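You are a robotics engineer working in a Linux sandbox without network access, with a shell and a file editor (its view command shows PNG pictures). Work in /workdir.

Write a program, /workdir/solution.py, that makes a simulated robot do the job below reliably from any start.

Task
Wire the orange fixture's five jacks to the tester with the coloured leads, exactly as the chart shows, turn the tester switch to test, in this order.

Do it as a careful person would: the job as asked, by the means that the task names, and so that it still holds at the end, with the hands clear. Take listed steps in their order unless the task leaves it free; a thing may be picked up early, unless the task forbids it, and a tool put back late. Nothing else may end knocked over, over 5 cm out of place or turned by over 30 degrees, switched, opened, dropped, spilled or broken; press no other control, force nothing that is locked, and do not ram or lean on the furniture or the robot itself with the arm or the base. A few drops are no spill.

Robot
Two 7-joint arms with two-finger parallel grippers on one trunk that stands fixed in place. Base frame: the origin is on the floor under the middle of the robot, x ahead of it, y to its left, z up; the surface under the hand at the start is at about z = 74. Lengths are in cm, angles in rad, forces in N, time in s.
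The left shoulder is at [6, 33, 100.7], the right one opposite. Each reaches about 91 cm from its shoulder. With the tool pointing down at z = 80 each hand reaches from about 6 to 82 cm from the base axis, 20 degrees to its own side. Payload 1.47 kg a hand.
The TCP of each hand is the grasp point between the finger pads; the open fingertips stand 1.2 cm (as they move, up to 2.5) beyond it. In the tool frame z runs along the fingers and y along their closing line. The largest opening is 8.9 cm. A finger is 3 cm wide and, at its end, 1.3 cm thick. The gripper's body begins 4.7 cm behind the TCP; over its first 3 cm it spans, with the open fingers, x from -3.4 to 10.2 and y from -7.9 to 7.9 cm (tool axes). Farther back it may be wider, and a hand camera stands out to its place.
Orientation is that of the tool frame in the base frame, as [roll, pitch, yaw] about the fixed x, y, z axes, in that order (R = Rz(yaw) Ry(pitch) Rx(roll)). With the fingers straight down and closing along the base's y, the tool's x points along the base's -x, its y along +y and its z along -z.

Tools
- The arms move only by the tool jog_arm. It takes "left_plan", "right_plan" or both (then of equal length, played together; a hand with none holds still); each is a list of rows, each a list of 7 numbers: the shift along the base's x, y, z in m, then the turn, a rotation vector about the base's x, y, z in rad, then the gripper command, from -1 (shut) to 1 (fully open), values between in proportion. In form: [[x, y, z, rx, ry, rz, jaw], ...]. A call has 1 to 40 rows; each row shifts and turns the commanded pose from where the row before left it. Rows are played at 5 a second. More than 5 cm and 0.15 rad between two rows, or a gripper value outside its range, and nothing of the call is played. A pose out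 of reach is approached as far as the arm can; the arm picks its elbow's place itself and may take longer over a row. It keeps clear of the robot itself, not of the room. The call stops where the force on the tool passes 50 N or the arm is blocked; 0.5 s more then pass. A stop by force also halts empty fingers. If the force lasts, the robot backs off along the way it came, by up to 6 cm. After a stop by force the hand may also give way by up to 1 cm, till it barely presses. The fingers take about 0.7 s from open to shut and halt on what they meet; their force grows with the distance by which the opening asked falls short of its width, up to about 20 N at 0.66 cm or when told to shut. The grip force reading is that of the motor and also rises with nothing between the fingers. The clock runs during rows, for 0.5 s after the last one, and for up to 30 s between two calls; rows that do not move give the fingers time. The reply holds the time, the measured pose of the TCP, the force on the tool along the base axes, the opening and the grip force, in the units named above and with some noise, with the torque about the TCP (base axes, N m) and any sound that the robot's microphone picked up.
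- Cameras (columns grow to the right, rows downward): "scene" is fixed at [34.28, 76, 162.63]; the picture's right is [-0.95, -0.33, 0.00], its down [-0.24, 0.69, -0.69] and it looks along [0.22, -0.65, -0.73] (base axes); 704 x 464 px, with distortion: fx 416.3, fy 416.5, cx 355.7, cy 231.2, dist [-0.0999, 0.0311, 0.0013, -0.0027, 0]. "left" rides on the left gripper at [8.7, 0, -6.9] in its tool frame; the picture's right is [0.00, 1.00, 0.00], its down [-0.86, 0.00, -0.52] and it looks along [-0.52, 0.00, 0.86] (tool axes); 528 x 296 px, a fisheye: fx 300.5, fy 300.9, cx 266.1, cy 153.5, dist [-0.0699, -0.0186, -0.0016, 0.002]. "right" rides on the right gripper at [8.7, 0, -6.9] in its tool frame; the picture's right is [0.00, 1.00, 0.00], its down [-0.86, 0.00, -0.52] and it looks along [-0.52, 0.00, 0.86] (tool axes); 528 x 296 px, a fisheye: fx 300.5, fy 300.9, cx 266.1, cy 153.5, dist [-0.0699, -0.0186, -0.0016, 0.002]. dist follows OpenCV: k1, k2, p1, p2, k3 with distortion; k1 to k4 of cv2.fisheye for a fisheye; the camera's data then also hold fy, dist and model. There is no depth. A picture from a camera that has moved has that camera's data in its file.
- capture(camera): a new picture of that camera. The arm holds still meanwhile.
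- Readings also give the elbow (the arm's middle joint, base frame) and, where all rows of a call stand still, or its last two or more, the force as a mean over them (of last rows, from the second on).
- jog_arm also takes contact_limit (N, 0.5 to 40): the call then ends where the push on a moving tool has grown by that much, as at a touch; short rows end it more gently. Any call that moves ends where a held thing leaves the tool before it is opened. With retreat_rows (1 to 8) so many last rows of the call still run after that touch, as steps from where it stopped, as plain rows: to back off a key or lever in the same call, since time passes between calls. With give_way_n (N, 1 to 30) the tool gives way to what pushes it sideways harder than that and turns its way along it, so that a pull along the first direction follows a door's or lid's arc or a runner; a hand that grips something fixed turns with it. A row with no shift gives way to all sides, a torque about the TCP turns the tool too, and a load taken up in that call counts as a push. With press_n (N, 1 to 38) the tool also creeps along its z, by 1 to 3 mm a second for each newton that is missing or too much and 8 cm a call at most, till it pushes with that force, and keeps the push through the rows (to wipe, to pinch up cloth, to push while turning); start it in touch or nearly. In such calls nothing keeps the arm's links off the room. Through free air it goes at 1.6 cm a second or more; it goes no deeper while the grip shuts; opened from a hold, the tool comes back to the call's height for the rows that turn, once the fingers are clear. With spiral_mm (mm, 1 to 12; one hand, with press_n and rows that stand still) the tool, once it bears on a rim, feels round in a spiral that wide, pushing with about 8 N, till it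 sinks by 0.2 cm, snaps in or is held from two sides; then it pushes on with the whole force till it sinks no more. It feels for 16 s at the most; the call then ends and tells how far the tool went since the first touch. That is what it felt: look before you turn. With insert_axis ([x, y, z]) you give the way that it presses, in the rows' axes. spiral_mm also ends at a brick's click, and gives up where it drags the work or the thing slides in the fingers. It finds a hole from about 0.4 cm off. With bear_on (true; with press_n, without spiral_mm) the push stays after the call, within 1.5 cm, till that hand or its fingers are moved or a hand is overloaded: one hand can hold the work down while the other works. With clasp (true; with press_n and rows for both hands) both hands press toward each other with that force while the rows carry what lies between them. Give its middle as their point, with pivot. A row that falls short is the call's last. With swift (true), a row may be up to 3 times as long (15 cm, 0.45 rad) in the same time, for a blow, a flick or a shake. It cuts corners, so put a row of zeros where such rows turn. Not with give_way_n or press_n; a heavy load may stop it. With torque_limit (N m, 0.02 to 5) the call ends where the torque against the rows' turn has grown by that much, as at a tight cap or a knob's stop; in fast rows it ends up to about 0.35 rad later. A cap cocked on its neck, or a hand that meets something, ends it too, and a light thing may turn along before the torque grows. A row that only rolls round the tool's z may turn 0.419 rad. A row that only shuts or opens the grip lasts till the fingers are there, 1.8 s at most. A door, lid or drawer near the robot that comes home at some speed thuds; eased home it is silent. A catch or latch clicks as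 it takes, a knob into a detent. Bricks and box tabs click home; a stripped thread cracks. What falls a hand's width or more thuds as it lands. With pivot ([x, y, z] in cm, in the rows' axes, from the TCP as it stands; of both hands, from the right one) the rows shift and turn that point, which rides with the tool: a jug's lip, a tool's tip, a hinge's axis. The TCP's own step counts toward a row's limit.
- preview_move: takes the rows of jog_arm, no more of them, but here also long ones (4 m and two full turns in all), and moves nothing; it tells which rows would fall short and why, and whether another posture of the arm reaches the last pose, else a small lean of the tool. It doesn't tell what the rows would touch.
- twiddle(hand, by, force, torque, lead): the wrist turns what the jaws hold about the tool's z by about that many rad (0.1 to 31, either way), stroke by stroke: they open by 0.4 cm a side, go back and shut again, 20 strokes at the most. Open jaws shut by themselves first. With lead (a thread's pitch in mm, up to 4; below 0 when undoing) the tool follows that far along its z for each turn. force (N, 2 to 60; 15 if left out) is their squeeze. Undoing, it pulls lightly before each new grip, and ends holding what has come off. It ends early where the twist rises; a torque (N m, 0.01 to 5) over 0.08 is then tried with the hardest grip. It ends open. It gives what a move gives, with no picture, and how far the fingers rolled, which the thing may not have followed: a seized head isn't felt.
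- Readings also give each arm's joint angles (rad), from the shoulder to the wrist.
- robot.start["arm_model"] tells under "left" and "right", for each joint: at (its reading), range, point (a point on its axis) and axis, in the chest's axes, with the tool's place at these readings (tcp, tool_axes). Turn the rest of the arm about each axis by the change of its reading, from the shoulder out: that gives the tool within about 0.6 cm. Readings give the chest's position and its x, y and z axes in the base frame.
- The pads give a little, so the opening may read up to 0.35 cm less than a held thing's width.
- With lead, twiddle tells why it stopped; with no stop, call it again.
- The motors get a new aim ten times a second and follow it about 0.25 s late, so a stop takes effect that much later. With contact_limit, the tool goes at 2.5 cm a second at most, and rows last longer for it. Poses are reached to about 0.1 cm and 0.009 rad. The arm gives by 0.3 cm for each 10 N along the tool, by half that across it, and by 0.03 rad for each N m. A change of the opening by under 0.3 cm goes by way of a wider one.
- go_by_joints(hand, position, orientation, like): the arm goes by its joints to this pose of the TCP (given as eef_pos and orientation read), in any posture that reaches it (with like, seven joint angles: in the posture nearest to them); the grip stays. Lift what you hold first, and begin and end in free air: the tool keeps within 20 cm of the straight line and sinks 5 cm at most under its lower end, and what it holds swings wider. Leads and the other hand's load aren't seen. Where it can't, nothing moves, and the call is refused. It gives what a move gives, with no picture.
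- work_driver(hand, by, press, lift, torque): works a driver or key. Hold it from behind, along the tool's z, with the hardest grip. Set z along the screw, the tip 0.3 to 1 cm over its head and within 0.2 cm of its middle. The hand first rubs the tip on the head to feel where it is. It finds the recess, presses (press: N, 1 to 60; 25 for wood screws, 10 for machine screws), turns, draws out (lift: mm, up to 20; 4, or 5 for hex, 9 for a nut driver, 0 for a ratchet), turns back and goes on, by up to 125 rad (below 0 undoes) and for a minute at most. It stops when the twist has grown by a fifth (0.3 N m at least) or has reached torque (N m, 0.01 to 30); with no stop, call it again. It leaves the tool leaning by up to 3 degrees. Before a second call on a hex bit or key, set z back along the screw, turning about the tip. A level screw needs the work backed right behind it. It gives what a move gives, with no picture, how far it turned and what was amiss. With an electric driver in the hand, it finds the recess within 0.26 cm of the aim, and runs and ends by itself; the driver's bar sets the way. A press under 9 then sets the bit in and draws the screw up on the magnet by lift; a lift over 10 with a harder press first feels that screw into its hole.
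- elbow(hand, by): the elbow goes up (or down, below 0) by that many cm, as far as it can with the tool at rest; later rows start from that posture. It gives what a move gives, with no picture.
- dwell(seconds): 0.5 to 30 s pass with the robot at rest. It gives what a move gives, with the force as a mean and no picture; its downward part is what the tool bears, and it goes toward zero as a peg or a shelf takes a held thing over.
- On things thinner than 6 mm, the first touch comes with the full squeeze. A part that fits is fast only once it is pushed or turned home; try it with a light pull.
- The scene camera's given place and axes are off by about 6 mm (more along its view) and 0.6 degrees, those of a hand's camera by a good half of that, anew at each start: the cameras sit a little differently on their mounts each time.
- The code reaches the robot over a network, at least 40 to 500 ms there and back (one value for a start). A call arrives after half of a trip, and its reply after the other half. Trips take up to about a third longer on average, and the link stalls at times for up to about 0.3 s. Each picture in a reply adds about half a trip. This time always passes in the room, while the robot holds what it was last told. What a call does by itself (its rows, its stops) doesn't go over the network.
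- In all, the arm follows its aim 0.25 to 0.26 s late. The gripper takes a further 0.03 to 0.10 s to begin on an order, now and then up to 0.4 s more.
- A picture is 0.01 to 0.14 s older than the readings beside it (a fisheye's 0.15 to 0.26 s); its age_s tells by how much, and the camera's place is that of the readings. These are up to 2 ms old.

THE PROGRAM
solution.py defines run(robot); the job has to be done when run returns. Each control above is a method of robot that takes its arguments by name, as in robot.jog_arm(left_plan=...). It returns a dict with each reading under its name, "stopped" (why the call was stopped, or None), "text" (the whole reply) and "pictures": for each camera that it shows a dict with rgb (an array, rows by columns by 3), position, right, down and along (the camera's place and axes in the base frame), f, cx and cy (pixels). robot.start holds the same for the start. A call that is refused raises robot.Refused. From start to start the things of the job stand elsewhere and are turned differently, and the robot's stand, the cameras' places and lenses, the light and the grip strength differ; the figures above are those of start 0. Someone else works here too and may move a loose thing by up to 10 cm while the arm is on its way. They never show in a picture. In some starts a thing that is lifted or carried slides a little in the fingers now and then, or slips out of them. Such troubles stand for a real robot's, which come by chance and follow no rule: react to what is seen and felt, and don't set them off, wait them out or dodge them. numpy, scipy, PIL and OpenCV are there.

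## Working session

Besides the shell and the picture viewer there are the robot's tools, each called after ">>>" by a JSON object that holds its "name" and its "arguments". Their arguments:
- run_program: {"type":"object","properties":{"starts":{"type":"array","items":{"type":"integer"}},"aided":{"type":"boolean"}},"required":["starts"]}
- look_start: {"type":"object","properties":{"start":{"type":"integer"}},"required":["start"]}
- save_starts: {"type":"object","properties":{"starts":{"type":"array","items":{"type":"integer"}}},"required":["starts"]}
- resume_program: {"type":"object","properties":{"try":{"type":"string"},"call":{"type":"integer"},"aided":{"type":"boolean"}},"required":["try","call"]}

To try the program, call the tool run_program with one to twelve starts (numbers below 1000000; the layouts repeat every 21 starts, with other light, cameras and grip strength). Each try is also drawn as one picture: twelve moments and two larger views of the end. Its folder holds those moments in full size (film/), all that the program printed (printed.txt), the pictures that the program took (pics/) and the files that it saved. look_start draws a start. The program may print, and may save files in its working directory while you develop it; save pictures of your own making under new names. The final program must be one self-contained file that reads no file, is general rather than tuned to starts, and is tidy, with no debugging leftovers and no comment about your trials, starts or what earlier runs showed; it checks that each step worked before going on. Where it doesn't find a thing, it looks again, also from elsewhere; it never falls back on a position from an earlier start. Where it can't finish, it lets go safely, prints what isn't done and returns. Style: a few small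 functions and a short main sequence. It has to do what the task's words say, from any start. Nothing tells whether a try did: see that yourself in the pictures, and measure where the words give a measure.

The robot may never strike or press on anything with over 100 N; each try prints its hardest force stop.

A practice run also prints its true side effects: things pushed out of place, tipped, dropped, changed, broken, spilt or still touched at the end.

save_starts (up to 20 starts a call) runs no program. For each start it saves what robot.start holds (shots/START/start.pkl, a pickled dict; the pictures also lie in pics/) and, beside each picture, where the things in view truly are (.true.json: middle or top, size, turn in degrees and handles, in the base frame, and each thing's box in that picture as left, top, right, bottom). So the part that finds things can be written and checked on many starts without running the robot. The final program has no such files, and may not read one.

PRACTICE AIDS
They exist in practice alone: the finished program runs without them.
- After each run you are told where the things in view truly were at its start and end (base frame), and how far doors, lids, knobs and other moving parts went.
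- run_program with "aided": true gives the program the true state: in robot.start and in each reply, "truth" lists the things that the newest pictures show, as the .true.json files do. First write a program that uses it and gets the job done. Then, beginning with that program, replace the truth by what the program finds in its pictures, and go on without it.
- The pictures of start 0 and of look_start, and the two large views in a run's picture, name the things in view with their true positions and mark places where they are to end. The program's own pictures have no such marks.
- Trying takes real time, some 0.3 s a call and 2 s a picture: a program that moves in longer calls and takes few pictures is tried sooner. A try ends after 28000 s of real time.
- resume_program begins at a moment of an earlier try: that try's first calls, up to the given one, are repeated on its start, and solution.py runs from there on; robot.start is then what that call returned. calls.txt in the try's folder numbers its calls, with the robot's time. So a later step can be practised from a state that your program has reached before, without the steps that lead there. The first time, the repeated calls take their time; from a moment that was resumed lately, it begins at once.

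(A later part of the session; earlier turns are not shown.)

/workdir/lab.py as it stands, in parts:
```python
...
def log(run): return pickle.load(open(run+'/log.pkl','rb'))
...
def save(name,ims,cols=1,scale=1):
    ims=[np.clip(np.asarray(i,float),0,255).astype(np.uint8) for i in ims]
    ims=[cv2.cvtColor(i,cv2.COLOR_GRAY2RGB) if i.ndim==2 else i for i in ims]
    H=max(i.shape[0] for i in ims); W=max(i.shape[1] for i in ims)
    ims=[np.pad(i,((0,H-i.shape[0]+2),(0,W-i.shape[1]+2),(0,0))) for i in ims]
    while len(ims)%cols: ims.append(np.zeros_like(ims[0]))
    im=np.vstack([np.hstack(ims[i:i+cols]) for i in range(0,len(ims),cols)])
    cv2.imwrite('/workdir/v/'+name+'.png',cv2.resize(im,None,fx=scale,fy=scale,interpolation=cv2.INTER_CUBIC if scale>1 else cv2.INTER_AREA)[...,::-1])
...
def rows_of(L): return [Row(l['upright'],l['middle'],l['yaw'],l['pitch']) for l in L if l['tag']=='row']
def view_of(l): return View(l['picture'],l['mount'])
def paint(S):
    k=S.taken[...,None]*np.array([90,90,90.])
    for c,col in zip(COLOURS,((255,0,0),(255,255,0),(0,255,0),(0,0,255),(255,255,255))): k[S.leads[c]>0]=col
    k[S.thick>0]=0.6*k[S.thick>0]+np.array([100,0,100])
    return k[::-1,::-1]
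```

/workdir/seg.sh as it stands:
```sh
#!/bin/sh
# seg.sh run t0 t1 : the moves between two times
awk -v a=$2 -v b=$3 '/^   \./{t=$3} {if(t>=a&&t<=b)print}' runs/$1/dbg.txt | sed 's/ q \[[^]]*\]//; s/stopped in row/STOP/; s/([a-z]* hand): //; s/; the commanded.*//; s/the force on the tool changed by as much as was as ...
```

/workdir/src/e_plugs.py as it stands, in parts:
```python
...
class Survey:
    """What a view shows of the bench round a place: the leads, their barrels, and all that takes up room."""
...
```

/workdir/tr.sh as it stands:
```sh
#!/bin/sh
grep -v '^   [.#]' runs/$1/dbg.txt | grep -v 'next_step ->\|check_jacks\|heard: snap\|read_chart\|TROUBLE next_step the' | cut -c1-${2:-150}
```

>>> {"name": "run_program", "arguments": {"starts": [63,64,65,66,68,69,70,71,72,73,74,78]}}

```text
start 63: the program ran to its end; ended at 789 s after 443 calls; force stops 0; side effects: none; picture: runs/022_start63/film.png
truly, at the start (base frame, cm): red test lead middle [59.2, 15.1, 74.4]; red plug middle [61.8, 40.7, 74.6], turned 0.0 degrees; red plug middle [52.1, -9.7, 74.6], turned 158.0 degrees; yellow test lead middle [45.5, 14.7, 74.3]; yellow plug middle [44.3, 40.5, 74.6], turned -178.0 degrees; yellow plug middle [46.6, -11.1, 74.6], turned -5.0 degrees; green test lead middle [59.7, 7.4, 74.2]; green plug middle [60.6, 33.1, 74.6], turned -1.0 degrees; green plug middle [61.4, -18.2, 74.6], turned -179.0 degrees; blue test lead middle [46.3, 4.8, 74.2]; blue plug middle [49.0, 30.2, 74.6], turned -10.0 degrees; blue plug middle [43.6, -20.1, 74.6], turned -171.0 degrees; white test lead middle [55.4, 3.8, 74.2]; white plug middle [55.6, 29.7, 74.6], turned -1.0 degrees; white plug middle [55.3, -22.1, 74.6], turned -1.0 degrees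; tester switch middle [72.8, -7.0, 83.7], turned to 0.0 degrees (shut 0.0, open 90.0)
truly, at the end (base frame, cm): red test lead middle [62.8, 13.1, 79.9]; red plug middle [67.1, 29.4, 79.4], turned -23.0 degrees; red plug middle [66.4, -2.8, 77.8], turned -91.0 degrees; yellow test lead middle [61.5, 6.6, 78.8]; yellow plug middle [67.1, 25.2, 79.4], turned -33.0 degrees; yellow plug middle [66.4, -11.2, 77.8], turned 92.0 degrees; green test lead middle [63.3, 9.2, 78.0]; green plug middle [67.1, 21.0, 79.4], turned 170.0 degrees; green plug middle [66.4, 1.4, 77.8], turned -89.0 degrees; blue test lead middle [60.9, 0.4, 78.7]; blue plug middle [67.1, 16.8, 79.4], turned -30.0 degrees; blue plug middle [66.4, -15.4, 77.8], turned 116.0 degrees; white test lead middle [59.0, 2.2, 79.1]; white plug middle [67.1, 12.6, 79.4], turned -27.0 degrees; white plug middle [66.4, -7.0, 77.8], turned 95.0 degrees; tester switch middle [72.8, -7.0, 83.7], turned to 90.0 degrees (shut 0.0, open 90.0)
truly, parts that move: tester switch turns from 0 (shut) to 90 (open) degrees: 0 at the start, 0 to 90 on the way, 90 at the end
The leads are wired as the chart shows, and the switch is at TEST.

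start 64: the program ran to its end; ended at 755 s after 392 calls; force stops 0; side effects: none; picture: runs/022_start64/film.png
truly, at the start (base frame, cm): red test lead middle [61.4, 16.9, 74.4]; red plug middle [61.6, 42.8, 74.6], turned 0.0 degrees; red plug middle [57.5, -8.3, 74.6], turned 161.0 degrees; yellow test lead middle [49.4, 6.7, 74.2]; yellow plug middle [52.3, 31.8, 74.6], turned -8.0 degrees; yellow plug middle [45.3, -17.4, 74.6], turned -164.0 degrees; green test lead middle [60.5, 4.7, 74.2]; green plug middle [59.1, 30.6, 74.6], turned -151.0 degrees; green plug middle [62.5, -21.1, 74.6], turned 3.0 degrees; blue test lead middle [46.6, 11.6, 74.3]; blue plug middle [46.7, 37.2, 74.6], turned -178.0 degrees; blue plug middle [50.9, -13.1, 74.6], turned 23.0 degrees; white test lead middle [56.1, 8.2, 74.2]; white plug middle [56.1, 34.1, 74.6], turned -1.0 degrees; white plug middle [56.1, -17.7, 74.6], turned 0.0 degrees; tester switch middle [72.8, -7.0, 83.7], turned to 0.0 degrees (shut 0.0, open 90.0)
truly, at the end (base frame, cm): red test lead middle [64.6, 14.6, 80.8]; red plug middle [67.1, 29.4, 79.4], turned -33.0 degrees; red plug middle [66.4, -2.8, 77.8], turned -90.0 degrees; yellow test lead middle [61.3, 6.6, 80.0]; yellow plug middle [67.1, 25.2, 79.4], turned -27.0 degrees; yellow plug middle [66.4, -11.2, 77.8], turned -91.0 degrees; green test lead middle [62.3, 6.8, 78.6]; green plug middle [67.1, 21.0, 79.4], turned 174.0 degrees; green plug middle [66.4, 1.4, 77.8], turned 91.0 degrees; blue test lead middle [60.4, 0.0, 78.7]; blue plug middle [67.1, 16.8, 79.4], turned -33.0 degrees; blue plug middle [66.4, -15.4, 77.8], turned 92.0 degrees; white test lead middle [60.4, 3.3, 78.8]; white plug middle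 [67.1, 12.6, 79.4], turned -1.0 degrees; white plug middle [66.4, -7.0, 77.8], turned -92.0 degrees; tester switch middle [72.8, -7.0, 83.7], turned to 90.0 degrees (shut 0.0, open 90.0)
truly, parts that move: tester switch turns from 0 (shut) to 90 (open) degrees: 0 at the start, 0 to 90 on the way, 90 at the end
The leads are wired as the chart shows, and the switch is at TEST.

start 65: the program ran to its end; ended at 1078 s after 592 calls; force stops 0; side effects: none; picture: runs/022_start65/film.png
truly, at the start (base frame, cm): red test lead middle [52.6, 5.8, 74.2]; red plug middle [52.6, 31.7, 74.6], turned -177.0 degrees; red plug middle [52.6, -20.1, 74.6], turned -2.0 degrees; yellow test lead middle [46.5, 14.9, 74.3]; yellow plug middle [45.2, 40.6, 74.6], turned 2.0 degrees; yellow plug middle [46.8, -10.8, 74.6], turned -178.0 degrees; green test lead middle [59.8, 11.7, 74.2]; green plug middle [59.3, 37.6, 74.6], turned 1.0 degrees; green plug middle [60.4, -14.2, 74.6], turned -178.0 degrees; blue test lead middle [45.9, 6.8, 74.2]; blue plug middle [47.2, 32.4, 74.6], turned 2.0 degrees; blue plug middle [44.5, -19.0, 74.6], turned -4.0 degrees; white test lead middle [56.1, 8.2, 74.2]; white plug middle [56.1, 34.1, 74.6], turned -1.0 degrees; white plug middle [56.1, -17.7, 74.6], turned 0.0 degrees; tester switch middle [72.8, -7.0, 83.7], turned to 0.0 degrees (shut 0.0, open 90.0)
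truly, at the end (base frame, cm): red test lead middle [61.1, 12.3, 81.0]; red plug middle [67.1, 29.4, 79.4], turned 148.0 degrees; red plug middle [66.4, -2.8, 77.8], turned 88.0 degrees; yellow test lead middle [61.2, 6.7, 79.5]; yellow plug middle [67.1, 25.2, 79.4], turned -23.0 degrees; yellow plug middle [66.4, -11.2, 77.8], turned -92.0 degrees; green test lead middle [63.9, 9.4, 80.6]; green plug middle [67.1, 21.0, 79.4], turned 107.0 degrees; green plug middle [66.4, 1.4, 77.8], turned 86.0 degrees; blue test lead middle [60.4, 0.2, 78.7]; blue plug middle [67.1, 16.8, 79.4], turned -28.0 degrees; blue plug middle [66.4, -15.4, 77.8], turned 94.0 degrees; white test lead middle [60.3, 3.2, 78.6]; white plug middle [67.1, 12.6, 79.4], turned -25.0 degrees; white plug middle [66.4, -7.0, 77.8], turned 107.0 degrees; tester switch middle [72.8, -7.0, 83.7], turned to 90.0 degrees (shut 0.0, open 90.0)
truly, parts that move: tester switch turns from 0 (shut) to 90 (open) degrees: 0 at the start, 0 to 90 on the way, 90 at the end
Trying again, as the fingers did not get down beside the white plug.
Trying again, as the fingers did not get down beside the white plug.
Trying again, as the fingers did not get down beside the white plug.
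Trying again, as the fingers did not get down beside the white plug.
Trying again, as the fingers did not get down beside the white plug.
Trying again, as the fingers did not get down beside the white plug.
Trying again, as the fingers did not get down beside the white plug.
Trying again, as the fingers did not get down beside the white plug.
Trying again, as the fingers did not get down beside the white plug.
The leads are wired as the chart shows, and the switch is at TEST.

start 66: the program ran to its end; ended at 607 s after 377 calls; force stops 0; side effects: none; picture: runs/022_start66/film.png
truly, at the start (base frame, cm): red test lead middle [52.6, 5.8, 74.2]; red plug middle [52.6, 31.7, 74.6], turned -177.0 degrees; red plug middle [52.6, -20.1, 74.6], turned -2.0 degrees; yellow test lead middle [46.6, 14.4, 74.2]; yellow plug middle [47.6, 40.2, 74.6], turned 178.0 degrees; yellow plug middle [45.5, -11.5, 74.6], turned -12.0 degrees; green test lead middle [60.0, 10.1, 74.2]; green plug middle [60.3, 36.0, 74.6], turned -1.0 degrees; green plug middle [60.7, -15.8, 74.6], turned -172.0 degrees; blue test lead middle [49.6, 6.4, 74.2]; blue plug middle [49.8, 32.3, 74.6], turned -1.0 degrees; blue plug middle [49.4, -19.5, 74.6], turned -1.0 degrees; white test lead middle [57.7, 3.0, 74.2]; white plug middle [55.9, 28.9, 74.6], turned 4.0 degrees; white plug middle [59.5, -22.8, 74.6], turned 5.0 degrees; tester switch middle [72.8, -7.0, 83.7], turned to 0.0 degrees (shut 0.0, open 90.0)
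truly, at the end (base frame, cm): red test lead middle [62.5, 11.1, 79.0]; red plug middle [67.1, 29.4, 79.4], turned 161.0 degrees; red plug middle [66.4, -2.8, 77.8], turned 89.0 degrees; yellow test lead middle [60.9, 6.7, 79.6]; yellow plug middle [67.1, 25.2, 79.4], turned -29.0 degrees; yellow plug middle [66.4, -11.2, 77.8], turned -99.0 degrees; green test lead middle [63.8, 6.4, 79.4]; green plug middle [67.1, 21.0, 79.4], turned 150.0 degrees; green plug middle [66.4, 1.4, 77.8], turned -90.0 degrees; blue test lead middle [61.5, 0.3, 78.7]; blue plug middle [67.1, 16.8, 79.4], turned -7.0 degrees; blue plug middle [66.4, -15.4, 77.8], turned 100.0 degrees; white test lead middle [62.8, 0.3, 78.4]; white plug middle [67.1, 12.6, 79.4], turned 22.0 degrees; white plug middle [66.4, -7.0, 77.8], turned 96.0 degrees; tester switch middle [72.8, -7.0, 83.7], turned to 90.0 degrees (shut 0.0, open 90.0)
truly, parts that move: tester switch turns from 0 (shut) to 90 (open) degrees: 0 at the start, 0 to 90 on the way, 90 at the end
The leads are wired as the chart shows, and the switch is at TEST.

start 68: the program ran to its end; ended at 754 s after 428 calls; force stops 0; side effects: none; picture: runs/022_start68/film.png
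truly, at the start (base frame, cm): red test lead middle [52.6, 5.8, 74.2]; red plug middle [52.6, 31.7, 74.6], turned -177.0 degrees; red plug middle [52.6, -20.1, 74.6], turned -2.0 degrees; yellow test lead middle [44.0, 12.8, 74.2]; yellow plug middle [45.3, 38.6, 74.6], turned 178.0 degrees; yellow plug middle [42.8, -13.1, 74.6], turned -12.0 degrees; green test lead middle [61.8, 13.9, 74.2]; green plug middle [60.9, 39.8, 74.6], turned 3.0 degrees; green plug middle [63.7, -11.9, 74.6], turned 4.0 degrees; blue test lead middle [47.9, 4.0, 74.2]; blue plug middle [48.1, 29.9, 74.6], turned 0.0 degrees; blue plug middle [47.8, -21.9, 74.6], turned -1.0 degrees; white test lead middle [58.3, 3.5, 74.2]; white plug middle [56.6, 29.3, 74.6], turned 3.0 degrees; white plug middle [60.0, -22.3, 74.6], turned 4.0 degrees; tester switch middle [72.8, -7.0, 83.7], turned to 0.0 degrees (shut 0.0, open 90.0)
truly, at the end (base frame, cm): red test lead middle [61.4, 12.4, 79.9]; red plug middle [67.1, 29.4, 79.4], turned 109.0 degrees; red plug middle [66.4, -2.8, 77.8], turned 88.0 degrees; yellow test lead middle [60.0, 6.7, 78.8]; yellow plug middle [67.1, 25.2, 79.4], turned -27.0 degrees; yellow plug middle [66.4, -11.2, 77.8], turned 101.0 degrees; green test lead middle [61.6, 8.8, 79.5]; green plug middle [67.1, 21.0, 79.4], turned -92.0 degrees; green plug middle [66.4, 1.4, 77.8], turned 90.0 degrees; blue test lead middle [59.2, 0.6, 77.9]; blue plug middle [67.1, 16.8, 79.4], turned -27.0 degrees; blue plug middle [66.4, -15.4, 77.8], turned 93.0 degrees; white test lead middle [62.3, 4.2, 78.1]; white plug middle [67.1, 12.6, 79.4], turned 17.0 degrees; white plug middle [66.4, -7.0, 77.8], turned 97.0 degrees; tester switch middle [72.8, -7.0, 83.7],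 turned to 90.0 degrees (shut 0.0, open 90.0)
truly, parts that move: tester switch turns from 0 (shut) to 90 (open) degrees: 0 at the start, 0 to 90 on the way, 90 at the end
Trying again, as the white plug is no longer where it was.
Trying again, as the blue plug is no longer where it was.
The leads are wired as the chart shows, and the switch is at TEST.

start 69: the program ran to its end; ended at 669 s after 382 calls; force stops 0; side effects: none; picture: runs/022_start69/film.png
truly, at the start (base frame, cm): red test lead middle [52.3, 5.5, 74.2]; red plug middle [52.3, 31.4, 74.6], turned -177.0 degrees; red plug middle [52.3, -20.4, 74.6], turned -1.0 degrees; yellow test lead middle [49.7, 19.0, 74.2]; yellow plug middle [48.6, 44.9, 74.6], turned -177.0 degrees; yellow plug middle [50.7, -6.9, 74.6], turned -1.0 degrees; green test lead middle [61.0, 9.2, 74.2]; green plug middle [60.1, 35.1, 74.6], turned 2.0 degrees; green plug middle [61.9, -16.7, 74.6], turned -178.0 degrees; blue test lead middle [47.8, 10.7, 74.2]; blue plug middle [46.7, 36.6, 74.6], turned 2.0 degrees; blue plug middle [48.9, -15.2, 74.6], turned 2.0 degrees; white test lead middle [57.2, 13.5, 74.2]; white plug middle [56.9, 39.4, 74.6], turned 0.0 degrees; white plug middle [57.6, -12.3, 74.6], turned 1.0 degrees; tester switch middle [72.8, -7.0, 83.7], turned to 0.0 degrees (shut 0.0, open 90.0)
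truly, at the end (base frame, cm): red test lead middle [61.2, 11.4, 80.0]; red plug middle [67.1, 29.4, 79.4], turned 131.0 degrees; red plug middle [66.4, -2.8, 77.8], turned 88.0 degrees; yellow test lead middle [60.2, 6.5, 79.9]; yellow plug middle [67.1, 25.2, 79.4], turned -33.0 degrees; yellow plug middle [66.4, -11.2, 77.8], turned 91.0 degrees; green test lead middle [63.4, 9.0, 79.8]; green plug middle [67.1, 21.0, 79.4], turned 86.0 degrees; green plug middle [66.4, 1.4, 77.8], turned 88.0 degrees; blue test lead middle [59.9, 1.2, 80.8]; blue plug middle [67.1, 16.8, 79.4], turned -28.0 degrees; blue plug middle [66.2, -15.4, 77.8], turned -93.0 degrees; white test lead middle [59.9, 4.4, 78.3]; white plug middle [67.1, 12.6, 79.4], turned -25.0 degrees; white plug middle [66.4, -7.0, 77.8], turned 90.0 degrees; tester switch middle [72.8, -7.0, 83.7], turned to 90.0 degrees (shut 0.0, open 90.0)
truly, parts that move: tester switch turns from 0 (shut) to 90 (open) degrees: 0 at the start, 0 to 90 on the way, 90 at the end
The leads are wired as the chart shows, and the switch is at TEST.

start 70: the program ran to its end; ended at 657 s after 396 calls; force stops 0; side effects: none; picture: runs/022_start70/film.png
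truly, at the start (base frame, cm): red test lead middle [47.5, 18.0, 74.2]; red plug middle [47.6, 43.9, 74.6], turned -178.0 degrees; red plug middle [47.4, -7.9, 74.6], turned -7.0 degrees; yellow test lead middle [44.2, 26.9, 74.2]; yellow plug middle [47.4, 52.6, 74.6], turned 172.0 degrees; yellow plug middle [43.0, 1.1, 74.6], turned 2.0 degrees; green test lead middle [56.2, 22.7, 74.2]; green plug middle [54.4, 48.5, 74.6], turned 4.0 degrees; green plug middle [58.1, -3.2, 74.6], turned -176.0 degrees; blue test lead middle [39.8, 13.3, 74.2]; blue plug middle [38.1, 39.1, 74.6], turned 4.0 degrees; blue plug middle [41.7, -12.6, 74.6], turned 4.0 degrees; white test lead middle [51.1, 17.5, 74.2]; white plug middle [51.1, 43.4, 74.6], turned -1.0 degrees; white plug middle [51.0, -8.4, 74.6], turned 0.0 degrees; tester switch middle [67.8, 3.0, 83.7], turned to 0.0 degrees (shut 0.0, open 90.0)
truly, at the end (base frame, cm): red test lead middle [55.4, 21.8, 79.7]; red plug middle [62.1, 39.4, 79.4], turned -171.0 degrees; red plug middle [61.4, 7.2, 77.8], turned 93.0 degrees; yellow test lead middle [56.0, 16.6, 79.7]; yellow plug middle [62.1, 35.2, 79.4], turned -50.0 degrees; yellow plug middle [61.4, -1.2, 77.8], turned 91.0 degrees; green test lead middle [57.5, 19.5, 80.3]; green plug middle [62.1, 31.0, 79.4], turned -139.0 degrees; green plug middle [61.4, 11.4, 77.8], turned -87.0 degrees; blue test lead middle [55.6, 10.1, 79.6]; blue plug middle [62.1, 26.8, 79.4], turned -26.0 degrees; blue plug middle [61.4, -5.4, 77.8], turned 121.0 degrees; white test lead middle [55.7, 12.9, 79.2]; white plug middle [62.1, 22.6, 79.4], turned -28.0 degrees; white plug middle [61.4, 3.0, 77.8], turned 94.0 degrees; tester switch middle [67.8, 3.0, 83.7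], turned to 90.0 degrees (shut 0.0, open 90.0)
truly, parts that move: tester switch turns from 0 (shut) to 90 (open) degrees: 0 at the start, 0 to 90 on the way, 90 at the end
The leads are wired as the chart shows, and the switch is at TEST.

start 71: the program ran to its end; ended at 917 s after 524 calls; force stops 0; side effects: none; picture: runs/022_start71/film.png
truly, at the start (base frame, cm): red test lead middle [53.0, 6.1, 74.2]; red plug middle [53.2, 32.0, 74.6], turned -177.0 degrees; red plug middle [52.9, -19.8, 74.6], turned -2.0 degrees; yellow test lead middle [44.9, 10.6, 74.2]; yellow plug middle [46.1, 36.5, 74.6], turned 178.0 degrees; yellow plug middle [43.7, -15.2, 74.6], turned -12.0 degrees; green test lead middle [61.8, 14.3, 74.2]; green plug middle [60.4, 40.2, 74.6], turned 3.0 degrees; green plug middle [63.2, -11.5, 74.6], turned -177.0 degrees; blue test lead middle [48.5, 12.5, 74.2]; blue plug middle [49.8, 38.4, 74.6], turned -3.0 degrees; blue plug middle [47.2, -13.3, 74.6], turned -3.0 degrees; white test lead middle [59.2, 6.8, 74.2]; white plug middle [56.3, 32.5, 74.6], turned 5.0 degrees; white plug middle [62.2, -19.0, 74.6], turned 6.0 degrees; tester switch middle [72.8, -7.0, 83.7], turned to 0.0 degrees (shut 0.0, open 90.0)
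truly, at the end (base frame, cm): red test lead middle [61.0, 11.7, 80.5]; red plug middle [67.1, 29.4, 79.4], turned 176.0 degrees; red plug middle [66.4, -2.8, 77.8], turned 86.0 degrees; yellow test lead middle [61.2, 6.5, 79.6]; yellow plug middle [67.1, 25.2, 79.4], turned -23.0 degrees; yellow plug middle [66.4, -11.2, 77.8], turned 138.0 degrees; green test lead middle [61.6, 10.7, 78.9]; green plug middle [67.1, 21.0, 79.4], turned 135.0 degrees; green plug middle [66.4, 1.4, 77.8], turned -88.0 degrees; blue test lead middle [61.2, 0.1, 79.2]; blue plug middle [67.1, 16.8, 79.4], turned -27.0 degrees; blue plug middle [66.4, -15.4, 77.8], turned 100.0 degrees; white test lead middle [61.6, 6.1, 77.1]; white plug middle [67.1, 12.6, 79.4], turned -5.0 degrees; white plug middle [66.4, -7.0, 77.8], turned 93.0 degrees; tester switch middle [72.8, -7.0, 83.7], turned to 90.0 degrees (shut 0.0, open 90.0)
truly, parts that move: tester switch turns from 0 (shut) to 90 (open) degrees: 0 at the start, 0 to 90 on the way, 90 at the end
Trying again, as the white plug did not come between the fingers.
Trying again, as the fingers did not get down beside the white plug.
Trying again, as the fingers did not get down beside the white plug.
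The leads are wired as the chart shows, and the switch is at TEST.

start 72: the program ran to its end; ended at 778 s after 399 calls; force stops 0; side effects: none; picture: runs/022_start72/film.png
truly, at the start (base frame, cm): red test lead middle [47.6, 15.8, 74.2]; red plug middle [47.6, 41.7, 74.6], turned -177.0 degrees; red plug middle [47.6, -10.1, 74.6], turned -2.0 degrees; yellow test lead middle [40.5, 16.4, 74.2]; yellow plug middle [40.6, 42.3, 74.6], turned -180.0 degrees; yellow plug middle [40.3, -9.5, 74.6], turned -10.0 degrees; green test lead middle [57.6, 19.7, 74.2]; green plug middle [55.5, 45.5, 74.6], turned -173.0 degrees; green plug middle [60.1, -6.1, 74.6], turned 4.0 degrees; blue test lead middle [43.5, 18.7, 74.2]; blue plug middle [43.8, 44.6, 74.6], turned -1.0 degrees; blue plug middle [43.2, -7.2, 74.6], turned -1.0 degrees; white test lead middle [51.1, 18.2, 74.2]; white plug middle [51.1, 44.1, 74.6], turned -1.0 degrees; white plug middle [51.1, -7.7, 74.6], turned 0.0 degrees; tester switch middle [67.8, 3.0, 83.7], turned to 0.0 degrees (shut 0.0, open 90.0)
truly, at the end (base frame, cm): red test lead middle [55.6, 23.3, 79.9]; red plug middle [62.1, 39.4, 79.4], turned -161.0 degrees; red plug middle [61.4, 7.2, 77.8], turned 94.0 degrees; yellow test lead middle [56.0, 16.6, 79.6]; yellow plug middle [62.1, 35.2, 79.4], turned -28.0 degrees; yellow plug middle [61.4, -1.2, 77.8], turned -94.0 degrees; green test lead middle [55.4, 20.1, 78.4]; green plug middle [62.1, 31.0, 79.4], turned 15.0 degrees; green plug middle [61.4, 11.4, 77.8], turned -93.0 degrees; blue test lead middle [55.3, 10.2, 79.0]; blue plug middle [62.1, 26.8, 79.4], turned -28.0 degrees; blue plug middle [61.4, -5.4, 77.8], turned 111.0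 degrees; white test lead middle [54.3, 15.0, 77.2]; white plug middle [62.1, 22.6, 79.4], turned -27.0 degrees; white plug middle [61.4, 3.0, 77.8], turned 94.0 degrees; tester switch middle [67.8, 3.0, 83.7], turned to 90.0 degrees (shut 0.0, open 90.0)
truly, parts that move: tester switch turns from 0 (shut) to 90 (open) degrees: 0 at the start, 0 to 90 on the way, 90 at the end
The leads are wired as the chart shows, and the switch is at TEST.

start 73: the program ran to its end; ended at 1312 s after 615 calls; force stops 0; side effects: none; picture: runs/022_start73/film.png
truly, at the start (base frame, cm): red test lead middle [52.6, 5.8, 74.2]; red plug middle [52.6, 31.7, 74.6], turned -177.0 degrees; red plug middle [52.6, -20.1, 74.6], turned -2.0 degrees; yellow test lead middle [45.4, 15.8, 74.2]; yellow plug middle [44.9, 41.7, 74.6], turned -178.0 degrees; yellow plug middle [45.9, -10.1, 74.6], turned -8.0 degrees; green test lead middle [59.7, 10.8, 74.2]; green plug middle [58.9, 36.7, 74.6], turned 1.0 degrees; green plug middle [60.6, -15.1, 74.6], turned -178.0 degrees; blue test lead middle [48.9, 4.7, 74.2]; blue plug middle [49.1, 30.6, 74.6], turned -1.0 degrees; blue plug middle [48.7, -21.2, 74.6], turned -1.0 degrees; white test lead middle [55.8, 6.2, 74.2]; white plug middle [56.0, 32.1, 74.6], turned -2.0 degrees; white plug middle [55.6, -19.7, 74.6], turned -1.0 degrees; tester switch middle [72.8, -7.0, 83.7], turned to 0.0 degrees (shut 0.0, open 90.0)
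truly, at the end (base frame, cm): red test lead middle [53.9, 8.5, 75.1]; red plug middle [50.0, 31.9, 74.6], turned -173.0 degrees; red plug middle [66.4, -2.8, 77.8], turned 88.0 degrees; yellow test lead middle [52.5, 7.4, 75.2]; yellow plug middle [45.6, 32.1, 74.6], turned 10.0 degrees; yellow plug middle [66.4, -11.2, 77.8], turned -95.0 degrees; green test lead middle [57.5, 13.3, 75.0]; green plug middle [52.5, 36.9, 74.6], turned -4.0 degrees; green plug middle [66.4, 1.4, 77.8], turned 84.0 degrees; blue test lead middle [53.3, 3.6, 75.1]; blue plug middle [49.1, 28.8, 74.6], turned 1.0 degrees; blue plug middle [66.4, -15.3, 77.8], turned 97.0 degrees; white test lead middle [54.9, 7.7, 74.8]; white plug middle [51.3, 32.0, 74.6], turned 12.0 degrees; white plug middle [66.4, -7.0, 77.8], turned 113.0 degrees; tester switch middle [72.8, -7.0, 83.7], turned to 0.0 degrees (shut 0.0, open 90.0)
truly, parts that move: tester switch turns from 0 (shut) to 90 (open) degrees: 0 at the start, 0 to 0 on the way, 0 at the end
Trying again, as the fingers did not get down beside the white plug.
Trying again, as the fingers did not get down beside the white plug.
Trying again, as the fingers did not get down beside the white plug.
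Trying again, as the fingers did not get down beside the white plug.
Trying again, as the fingers did not get down beside the white plug.
Trying again, as the fingers did not get down beside the white plug.
Trying again, as the fingers did not get down beside the white plug.
Trying again, as the fingers did not get down beside the white plug.
Trying again, as the fingers did not get down beside the white plug.
Trying again, as the fingers did not get down beside the white plug.
Trying again, as the fingers did not get down beside the white plug.
Trying again, as the fingers did not get down beside the white plug.
Trying again, as the fingers did not get down beside the white plug.
Trying again, as the fingers did not get down beside the white plug.
Trying again, as the fingers did not get down beside the white plug.
Trying again, as the fingers did not get down beside the white plug.
Trying again, as the fingers did not get down beside the white plug.
Trying again, as the fingers did not get down beside the white plug.
Trying again, as the fingers did not get down beside the white plug.
Not done: the wiring and the switch, as these leads are not plugged into the fixture: white, blue, green, yellow, red.

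start 74: the program ran to its end; ended at 832 s after 507 calls; force stops 0; side effects: none; picture: runs/022_start74/film.png
truly, at the start (base frame, cm): red test lead middle [60.4, 15.7, 74.2]; red plug middle [56.5, 41.2, 74.6], turned -170.0 degrees; red plug middle [64.1, -9.9, 74.6], turned -170.0 degrees; yellow test lead middle [44.7, 5.0, 74.2]; yellow plug middle [45.2, 30.9, 74.6], turned 180.0 degrees; yellow plug middle [44.2, -20.9, 74.6], turned -10.0 degrees; green test lead middle [60.5, 6.2, 74.3]; green plug middle [59.4, 31.9, 74.6], turned 2.0 degrees; green plug middle [62.3, -19.6, 74.6], turned -177.0 degrees; blue test lead middle [49.4, 10.0, 74.2]; blue plug middle [50.6, 35.9, 74.6], turned -3.0 degrees; blue plug middle [48.2, -15.9, 74.6], turned -3.0 degrees; white test lead middle [57.0, 4.8, 74.2]; white plug middle [56.2, 30.7, 74.6], turned 1.0 degrees; white plug middle [57.9, -21.1, 74.6], turned 2.0 degrees; tester switch middle [72.8, -7.0, 83.7], turned to 0.0 degrees (shut 0.0, open 90.0)
truly, at the end (base frame, cm): red test lead middle [63.3, 13.5, 80.7]; red plug middle [67.1, 29.4, 79.4], turned -151.0 degrees; red plug middle [66.4, -2.8, 77.8], turned 90.0 degrees; yellow test lead middle [61.0, 6.6, 80.1]; yellow plug middle [67.1, 25.2, 79.4], turned -33.0 degrees; yellow plug middle [66.4, -11.2, 77.8], turned 97.0 degrees; green test lead middle [61.8, 7.3, 78.4]; green plug middle [67.1, 21.0, 79.4], turned 129.0 degrees; green plug middle [66.4, 1.4, 77.8], turned 90.0 degrees; blue test lead middle [61.1, 0.0, 79.9]; blue plug middle [67.1, 16.8, 79.4], turned -25.0 degrees; blue plug middle [66.4, -15.4, 77.8], turned 96.0 degrees; white test lead middle [58.9, 3.9, 78.4]; white plug middle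 [67.1, 12.6, 79.4], turned -27.0 degrees; white plug middle [66.4, -7.0, 77.8], turned 100.0 degrees; tester switch middle [72.8, -7.0, 83.7], turned to 90.0 degrees (shut 0.0, open 90.0)
truly, parts that move: tester switch turns from 0 (shut) to 90 (open) degrees: 0 at the start, 0 to 90 on the way, 90 at the end
Trying again, as the white plug did not come between the fingers.
Trying again, as the fingers did not get down beside the white plug.
Trying again, as the fingers did not get down beside the white plug.
The leads are wired as the chart shows, and the switch is at TEST.

start 78: the program ran to its end; ended at 880 s after 476 calls; force stops 0; side effects: none; picture: runs/022_start78/film.png
truly, at the start (base frame, cm): red test lead middle [52.8, 3.5, 74.2]; red plug middle [52.3, 29.4, 74.6], turned -176.0 degrees; red plug middle [53.3, -22.3, 74.6], turned 0.0 degrees; yellow test lead middle [44.5, 3.3, 74.2]; yellow plug middle [44.1, 29.2, 74.6], turned 3.0 degrees; yellow plug middle [44.5, -22.6, 74.6], turned -180.0 degrees; green test lead middle [61.9, 10.8, 74.2]; green plug middle [60.6, 36.7, 74.6], turned 2.0 degrees; green plug middle [63.1, -15.1, 74.6], turned -177.0 degrees; blue test lead middle [46.1, 10.8, 74.2]; blue plug middle [44.6, 36.7, 74.6], turned 4.0 degrees; blue plug middle [47.6, -15.0, 74.6], turned 3.0 degrees; white test lead middle [56.1, 11.4, 74.2]; white plug middle [57.3, 37.3, 74.6], turned -4.0 degrees; white plug middle [55.0, -14.5, 74.6], turned -3.0 degrees; tester switch middle [72.8, -7.0, 83.7], turned to 0.0 degrees (shut 0.0, open 90.0)
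truly, at the end (base frame, cm): red test lead middle [61.0, 11.9, 80.3]; red plug middle [67.1, 29.4, 79.4], turned 173.0 degrees; red plug middle [66.4, -2.8, 77.8], turned 89.0 degrees; yellow test lead middle [61.3, 6.7, 80.0]; yellow plug middle [67.1, 25.2, 79.4], turned -3.0 degrees; yellow plug middle [66.4, -11.2, 77.8], turned -92.0 degrees; green test lead middle [62.7, 8.8, 80.4]; green plug middle [67.1, 21.0, 79.4], turned -116.0 degrees; green plug middle [66.4, 1.4, 77.8], turned 90.0 degrees; blue test lead middle [60.1, 0.3, 78.5]; blue plug middle [67.1, 16.8, 79.4], turned -29.0 degrees; blue plug middle [66.4, -15.4, 77.8], turned 145.0 degrees; white test lead middle [59.9, 3.3, 78.4]; white plug middle [67.1, 12.6, 79.4], turned -24.0 degrees; white plug middle [66.4, -7.0, 77.8], turned -92.0 degrees; tester switch middle [72.8, -7.0, 83.7], turned to 90.0 degrees (shut 0.0, open 90.0)
truly, parts that move: tester switch turns from 0 (shut) to 90 (open) degrees: 0 at the start, 0 to 90 on the way, 90 at the end
Trying again, as the left hand was stopped in row 2 (left hand): the held thing left the tool.
Trying again, as the white plug did not come between the fingers.
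Trying again, as the white plug did not come between the fingers.
The leads are wired as the chart shows, and the switch is at TEST.
```

```bash
cd /workdir && for s in 73 65; do echo "== $s"; ./tr.sh 022_start$s 100 | grep -v 'measure_row\|free_place\|TROUBLE next' | awk '$1>330' | grep -v 'find_plugs' | head -42; done
```

```text
== 73
352.5 PLUG_IN tester blue@[48.8, -21.1],-93 crowd 0.00
419.9 SHIFT fixture white@[55.8, 32.0],93 crowd 4.72
437.6 TROUBLE shift the fingers did not get down beside the white plug
454.1 SHIFT fixture white@[55.8, 31.9],93 crowd 4.67
471.2 TROUBLE shift the fingers did not get down beside the white plug
487.4 SHIFT fixture white@[55.8, 32.0],91 crowd 4.72
505.3 TROUBLE shift the fingers did not get down beside the white plug
521.5 SHIFT fixture white@[55.8, 31.9],91 crowd 4.65
521.5 HOOK fixture white white@[55.8, 31.9],91 crowd 4.65
561.7 SHIFT fixture white@[55.1, 31.9],94 crowd 4.56
579.0 TROUBLE shift the fingers did not get down beside the white plug
597.6 SHIFT fixture white@[55.1, 32.0],93 crowd 4.68
614.9 TROUBLE shift the fingers did not get down beside the white plug
633.5 SHIFT fixture white@[55.1, 31.9],93 crowd 4.79
651.0 TROUBLE shift the fingers did not get down beside the white plug
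669.3 SHIFT fixture white@[55.2, 31.9],93 crowd 4.67
669.3 HOOK fixture white white@[55.2, 31.9],93 crowd 4.67
712.3 SHIFT fixture white@[54.6, 32.0],95 crowd 4.34
729.6 TROUBLE shift the fingers did not get down beside the white plug
748.3 SHIFT fixture white@[54.7, 32.0],96 crowd 4.44
765.4 TROUBLE shift the fingers did not get down beside the white plug
783.7 SHIFT fixture white@[54.7, 32.0],95 crowd 4.42
801.2 TROUBLE shift the fingers did not get down beside the white plug
821.0 SHIFT fixture white@[54.7, 32.0],95 crowd 4.42
821.0 HOOK fixture white white@[54.7, 32.0],95 crowd 4.42
862.0 SHIFT fixture white@[53.7, 31.9],97 crowd 3.82
879.5 TROUBLE shift the fingers did not get down beside the white plug
895.6 SHIFT fixture white@[53.7, 31.9],97 crowd 3.98
912.6 TROUBLE shift the fingers did not get down beside the white plug
928.8 SHIFT fixture white@[53.7, 31.9],97 crowd 3.95
946.2 TROUBLE shift the fingers did not get down beside the white plug
962.7 SHIFT fixture white@[53.7, 31.9],97 crowd 3.89
962.7 HOOK fixture white white@[53.7, 31.9],97 crowd 3.89
1003.9 SHIFT fixture white@[52.4, 31.7],103 crowd 5.37
1021.6 TROUBLE shift the fingers did not get down beside the white plug
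1037.7 SHIFT fixture white@[52.4, 31.7],103 crowd 5.26
1055.2 TROUBLE shift the fingers did not get down beside the white plug
1071.1 SHIFT fixture white@[52.5, 31.8],102 crowd 5.16
1088.7 TROUBLE shift the fingers did not get down beside the white plug
1104.5 SHIFT fixture white@[52.5, 31.7],103 crowd 5.07
1104.5 HOOK fixture white white@[52.5, 31.7],103 crowd 5.07
1145.4 SHIFT fixture white@[52.0, 31.8],100 crowd 5.10
== 65
355.9 SHIFT fixture white@[55.8, 33.8],91 crowd 3.18
370.7 TROUBLE shift the fingers did not get down beside the white plug
384.2 SHIFT fixture white@[55.9, 33.9],90 crowd 2.99
398.9 TROUBLE shift the fingers did not get down beside the white plug
412.8 SHIFT fixture white@[55.9, 33.8],90 crowd 3.18
427.5 TROUBLE shift the fingers did not get down beside the white plug
441.0 SHIFT fixture white@[55.8, 33.8],90 crowd 3.11
441.0 HOOK fixture white white@[55.8, 33.8],90 crowd 3.11
476.3 SHIFT fixture white@[54.8, 33.8],99 crowd 3.67
491.9 TROUBLE shift the fingers did not get down beside the white plug
507.8 SHIFT fixture white@[54.8, 33.8],99 crowd 3.57
523.4 TROUBLE shift the fingers did not get down beside the white plug
539.2 SHIFT fixture white@[54.8, 33.7],99 crowd 3.73
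554.9 TROUBLE shift the fingers did not get down beside the white plug
570.6 SHIFT fixture white@[54.8, 33.7],99 crowd 3.70
570.6 HOOK fixture white white@[54.8, 33.7],99 crowd 3.70
607.8 SHIFT fixture white@[54.2, 33.8],101 crowd 3.58
623.8 TROUBLE shift the fingers did not get down beside the white plug
639.8 SHIFT fixture white@[54.2, 33.8],99 crowd 3.34
655.4 TROUBLE shift the fingers did not get down beside the white plug
671.2 SHIFT fixture white@[54.2, 33.8],99 crowd 3.36
686.6 TROUBLE shift the fingers did not get down beside the white plug
702.5 SHIFT fixture white@[54.2, 33.8],98 crowd 3.49
702.5 HOOK fixture white white@[54.2, 33.8],98 crowd 3.49
740.0 SHIFT fixture white@[53.3, 34.0],103 crowd 3.49
780.4 PLUG_IN fixture white@[58.5, 33.1],88 crowd 0.00
824.3 SHIFT fixture blue@[47.3, 28.8],94 crowd 0.38
872.1 PLUG_IN fixture blue@[59.5, 28.4],82 crowd 0.00
915.9 PLUG_IN fixture green@[55.1, 38.3],87 crowd 0.00
960.0 PLUG_IN fixture yellow@[45.6, 30.9],112 crowd 0.00
1004.8 PLUG_IN fixture red@[53.0, 31.5],95 crowd 0.00
1049.9 TURN_SWITCH right row [67.67 -6.9  77.81] -0.21 
1054.7 find_pointer -> (array([72.87, -6.87, 83.61]), np.float64(45.0))
1073.2 find_pointer -> (array([72.82, -6.92, 83.61]), np.float64(-43.0))
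```

```bash
cd /workdir && cat > cs.py <<'E'
"""cs.py run t [t...] : close surveys just before these times"""
from lab import *
def close(run,t):
    L=log('runs/'+run); rows=rows_of(L)
    l=[l for l in L if l['tag']=='next_step' and l['time']<=t+0.01][-1]
    v=view_of(l); return Survey(v,rows,v.position,10,12),rows
if __name__=='__main__':
    import sys
    ims=[]
    for a in sys.argv[1:]:
        run,t=a.split('@'); S,_=close(run,float(t))
        ims+=[np.vstack([S.rgb[::-1,::-1],paint(S)])]
    save('a',ims,len(ims),1.3)
E
python3 cs.py 022_start73@420 022_start73@862 022_start65@356 022_start65@608; ./seg.sh 022_start73 420 510 | grep -v '#' | head -60
```

```text
   . l 424.4 [ 44.24  28.   100.81] y0 t31 F [-0.5  0.  -0.2] w 8.87 
   . l 425.9 [ 44.25  28.04 100.79] y0 t31 F [0.3 0.1 0.1] w 8.87 
419.9 free_place -> [50.72 35.09 74.6 ]
   . l 431.2 [55.84 28.7  85.7 ] y93 t-0 F [ 0.2  0.  -0.2] w 1.36 
   . l 435.6 [55.89 28.66 78.93] y93 t-0 F [ 0.1 -0.3 -0.6] w 1.36 
   . l 437.6 [55.86 28.68 77.65] y93 t0 F [-0.4  0.2  0.3] w 1.36 STOP 5 contact
437.6 TROUBLE shift the fingers did not get down beside the white plug
437.6 TROUBLE next_step the fingers did not get down beside the white plug
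   . l 439.3 [55.83 28.77 89.36] y93 t0 F [ 0.8 -0.3 -0.2] w 1.36 
   . l 442.3 [58.6  25.2  94.92] y150 t-10 F [ 0.  -0.7 -0.1] w 8.86 
   . l 443.7 [58.61 25.2  94.93] y150 t-10 F [-0.3  0.2  0. ] w 8.86 
439.3 check_jacks fixture white:None blue:None green:None yellow:None red:None
   . l 447.7 [ 53.06  30.19 101.89] y90 t31 F [-0.7  0.  -0.2] w 8.86 
   . l 449.3 [ 53.08  30.19 101.87] y90 t31 F [ 0.4 -0.5  0. ] w 8.86 
443.7 find_plugs -> white@[55.8, 31.9],90 blue@[49.2, 28.6],90 green@[57.4, 36.6],82 yellow@[45.7, 32.0],100 red@[54.4, 31.5],83
   . l 452.6 [55.72 28.11 89.14] y91 t31 F [ 0.8 -0.8 -0.8] w 8.86 
   . l 454.1 [55.73 28.1  89.18] y91 t31 F [0.  0.4 0.8] w 8.86 
454.1 SHIFT fixture white@[55.8, 31.9],93 crowd 4.67
   . l 458.6 [ 44.32  28.1  100.86] y-0 t31 F [0.3 0.6 0. ] w 8.86 
   . l 460.1 [ 44.32  28.1  100.86] y0 t31 F [0.2 0.2 0.4] w 8.86 
454.1 free_place -> [50.72 35.09 74.6 ]
   . l 465.4 [55.6  33.45 85.81] y93 t-1 F [ 0.1  0.4 -0.3] w 1.87 
   . l 469.1 [55.48 33.43 79.03] y93 t0 F [-0.8  1.1 -0.1] w 1.87 
   . l 471.2 [55.7  33.48 77.74] y93 t-0 F [ 0.2 -0.6  1.4] w 1.87 STOP 5 contact
471.2 TROUBLE shift the fingers did not get down beside the white plug
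471.2 TROUBLE next_step the fingers did not get down beside the white plug
   . l 473.0 [55.61 33.48 89.5 ] y93 t-0 F [ 0.4 -0.4  0.2] w 1.87 
   . l 475.8 [58.49 25.22 94.88] y150 t-10 F [0.2 0.3 0.2] w 8.84 
   . l 477.2 [58.45 25.18 94.88] y150 t-10 F [ 0.5 -1.1  0.6] w 8.84 
473.0 check_jacks fixture white:None blue:None green:None yellow:None red:None
   . l 481.2 [ 53.11  30.2  101.76] y90 t31 F [ 0.8 -0.3  0.9] w 8.84 
   . l 482.7 [ 53.11  30.21 101.76] y90 t31 F [-0.1  0.7 -0.4] w 8.84 
477.2 find_plugs -> white@[55.8, 31.9],92 blue@[49.2, 28.6],89 green@[57.5, 36.6],83 yellow@[45.7, 31.9],99 red@[54.4, 31.5],83
   . l 485.9 [55.89 28.04 89.09] y92 t31 F [-0.4  0.2  0.4] w 8.84 
   . l 487.4 [55.85 28.04 89.12] y92 t31 F [-0.2 -1.4  0.9] w 8.84 
487.4 SHIFT fixture white@[55.8, 32.0],91 crowd 4.72
   . l 492.1 [ 44.25  27.98 100.72] y-0 t31 F [-0.5  0.2 -0.1] w 8.84 
   . l 493.6 [ 44.26  28.02 100.72] y0 t31 F [ 0.4 -0.6  0.2] w 8.84 
487.4 free_place -> [50.72 35.09 74.6 ]
   . l 499.6 [55.69 30.22 85.73] y91 t-1 F [-0.1  0.5 -1.2] w 1.91 
   . l 503.3 [55.76 30.32 79.  ] y91 t0 F [ 0.7  0.2 -0.3] w 1.91 
   . l 505.3 [55.81 30.35 77.75] y91 t0 F [-0.3 -0.1  0.3] w 1.91 STOP 5 contact
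505.3 TROUBLE shift the fingers did not get down beside the white plug
505.3 TROUBLE next_step the fingers did not get down beside the white plug
   . l 507.1 [55.73 30.32 89.43] y92 t0 F [-0.4 -0.4 -0.5] w 1.91 
   . l 509.9 [58.47 25.17 94.93] y150 t-10 F [-0.2  0.3  0.5] w 8.85 
```

View /workdir/v/a.png

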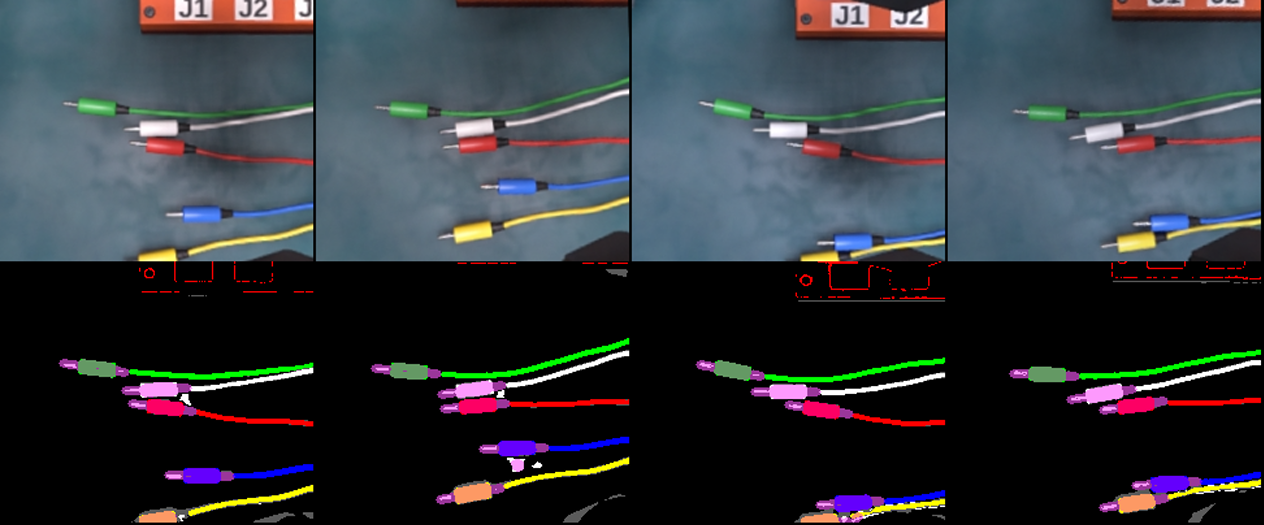

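```bash
cd /workdir && for s in 71 74 78 68; do echo "== $s"; ./tr.sh 022_start$s 120 | grep -v 'measure_row\|free_place\|TROUBLE next\|find_plugs\|find_pointer' | grep -B2 -A2 TROUBLE; done; grep -n 'no longer' runs/022_start68/dbg.txt;  ./tr.sh 022_start69 | grep 'PLUG_IN tester blue'; grep 'check_jacks tester' runs/022_start69/dbg.txt | tail -3
```

```text
== 71
382.7 PLUG_IN tester blue@[47.2, -13.1],-91 crowd 0.00
440.3 SHIFT fixture white@[56.2, 32.1],96 crowd 4.28
458.5 TROUBLE shift the white plug did not come between the fingers
473.6 SHIFT fixture white@[56.4, 32.1],97 crowd 3.95
488.7 TROUBLE shift the fingers did not get down beside the white plug
503.6 SHIFT fixture white@[56.5, 32.1],96 crowd 3.86
518.3 TROUBLE shift the fingers did not get down beside the white plug
540.4 SHIFT fixture white@[56.5, 32.1],97 crowd 3.74
540.4 HOOK fixture white white@[56.5, 32.1],97 crowd 3.74
== 74
354.8 PLUG_IN tester blue@[48.1, -15.5],-94 crowd 0.00
401.7 SHIFT fixture white@[55.8, 30.5],93 crowd 2.98
419.2 TROUBLE shift the white plug did not come between the fingers
433.8 SHIFT fixture white@[55.8, 30.6],96 crowd 3.31
447.9 TROUBLE shift the fingers did not get down beside the white plug
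460.2 SHIFT fixture white@[55.8, 30.6],96 crowd 3.42
474.1 TROUBLE shift the fingers did not get down beside the white plug
486.2 SHIFT fixture white@[55.8, 30.6],98 crowd 3.57
486.2 HOOK fixture white white@[55.8, 30.6],98 crowd 3.57
== 78
326.3 PLUG_IN tester blue@[47.5, -14.9],-87 crowd 0.00
375.8 SHIFT fixture white@[57.1, 36.8],87 crowd 4.03
393.4 TROUBLE shift the left hand was stopped in row 2 (left hand): the held thing left the tool
407.3 SHIFT fixture white@[57.1, 36.5],85 crowd 4.06
425.9 TROUBLE shift the white plug did not come between the fingers
436.1 HOOK fixture green green@[59.3, 36.3],105 crowd 0.79
472.5 HOOK fixture green green@[59.0, 36.3],105 crowd 1.01
509.5 SHIFT fixture white@[56.5, 36.2],91 crowd 2.24
527.5 TROUBLE shift the white plug did not come between the fingers
543.5 SHIFT fixture white@[56.5, 36.1],88 crowd 2.03
543.5 HOOK fixture white white@[56.5, 36.1],88 crowd 2.03
== 68
286:432.1 TROUBLE next_step the white plug is no longer where it was
357:530.6 TROUBLE next_step the blue plug is no longer where it was
247.1 PLUG_IN tester blue@[48.9, -14.9],-86 crowd 0.00
233.7 check_jacks tester green:0.00 red:0.00 white:0.05 yellow:0.05 blue:None
275.9 check_jacks tester green:0.00 red:0.00 white:0.05 yellow:0.05 blue:0.00
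633.3 check_jacks tester green:0.00 red:0.00 white:0.00 yellow:0.00 blue:0.20
```

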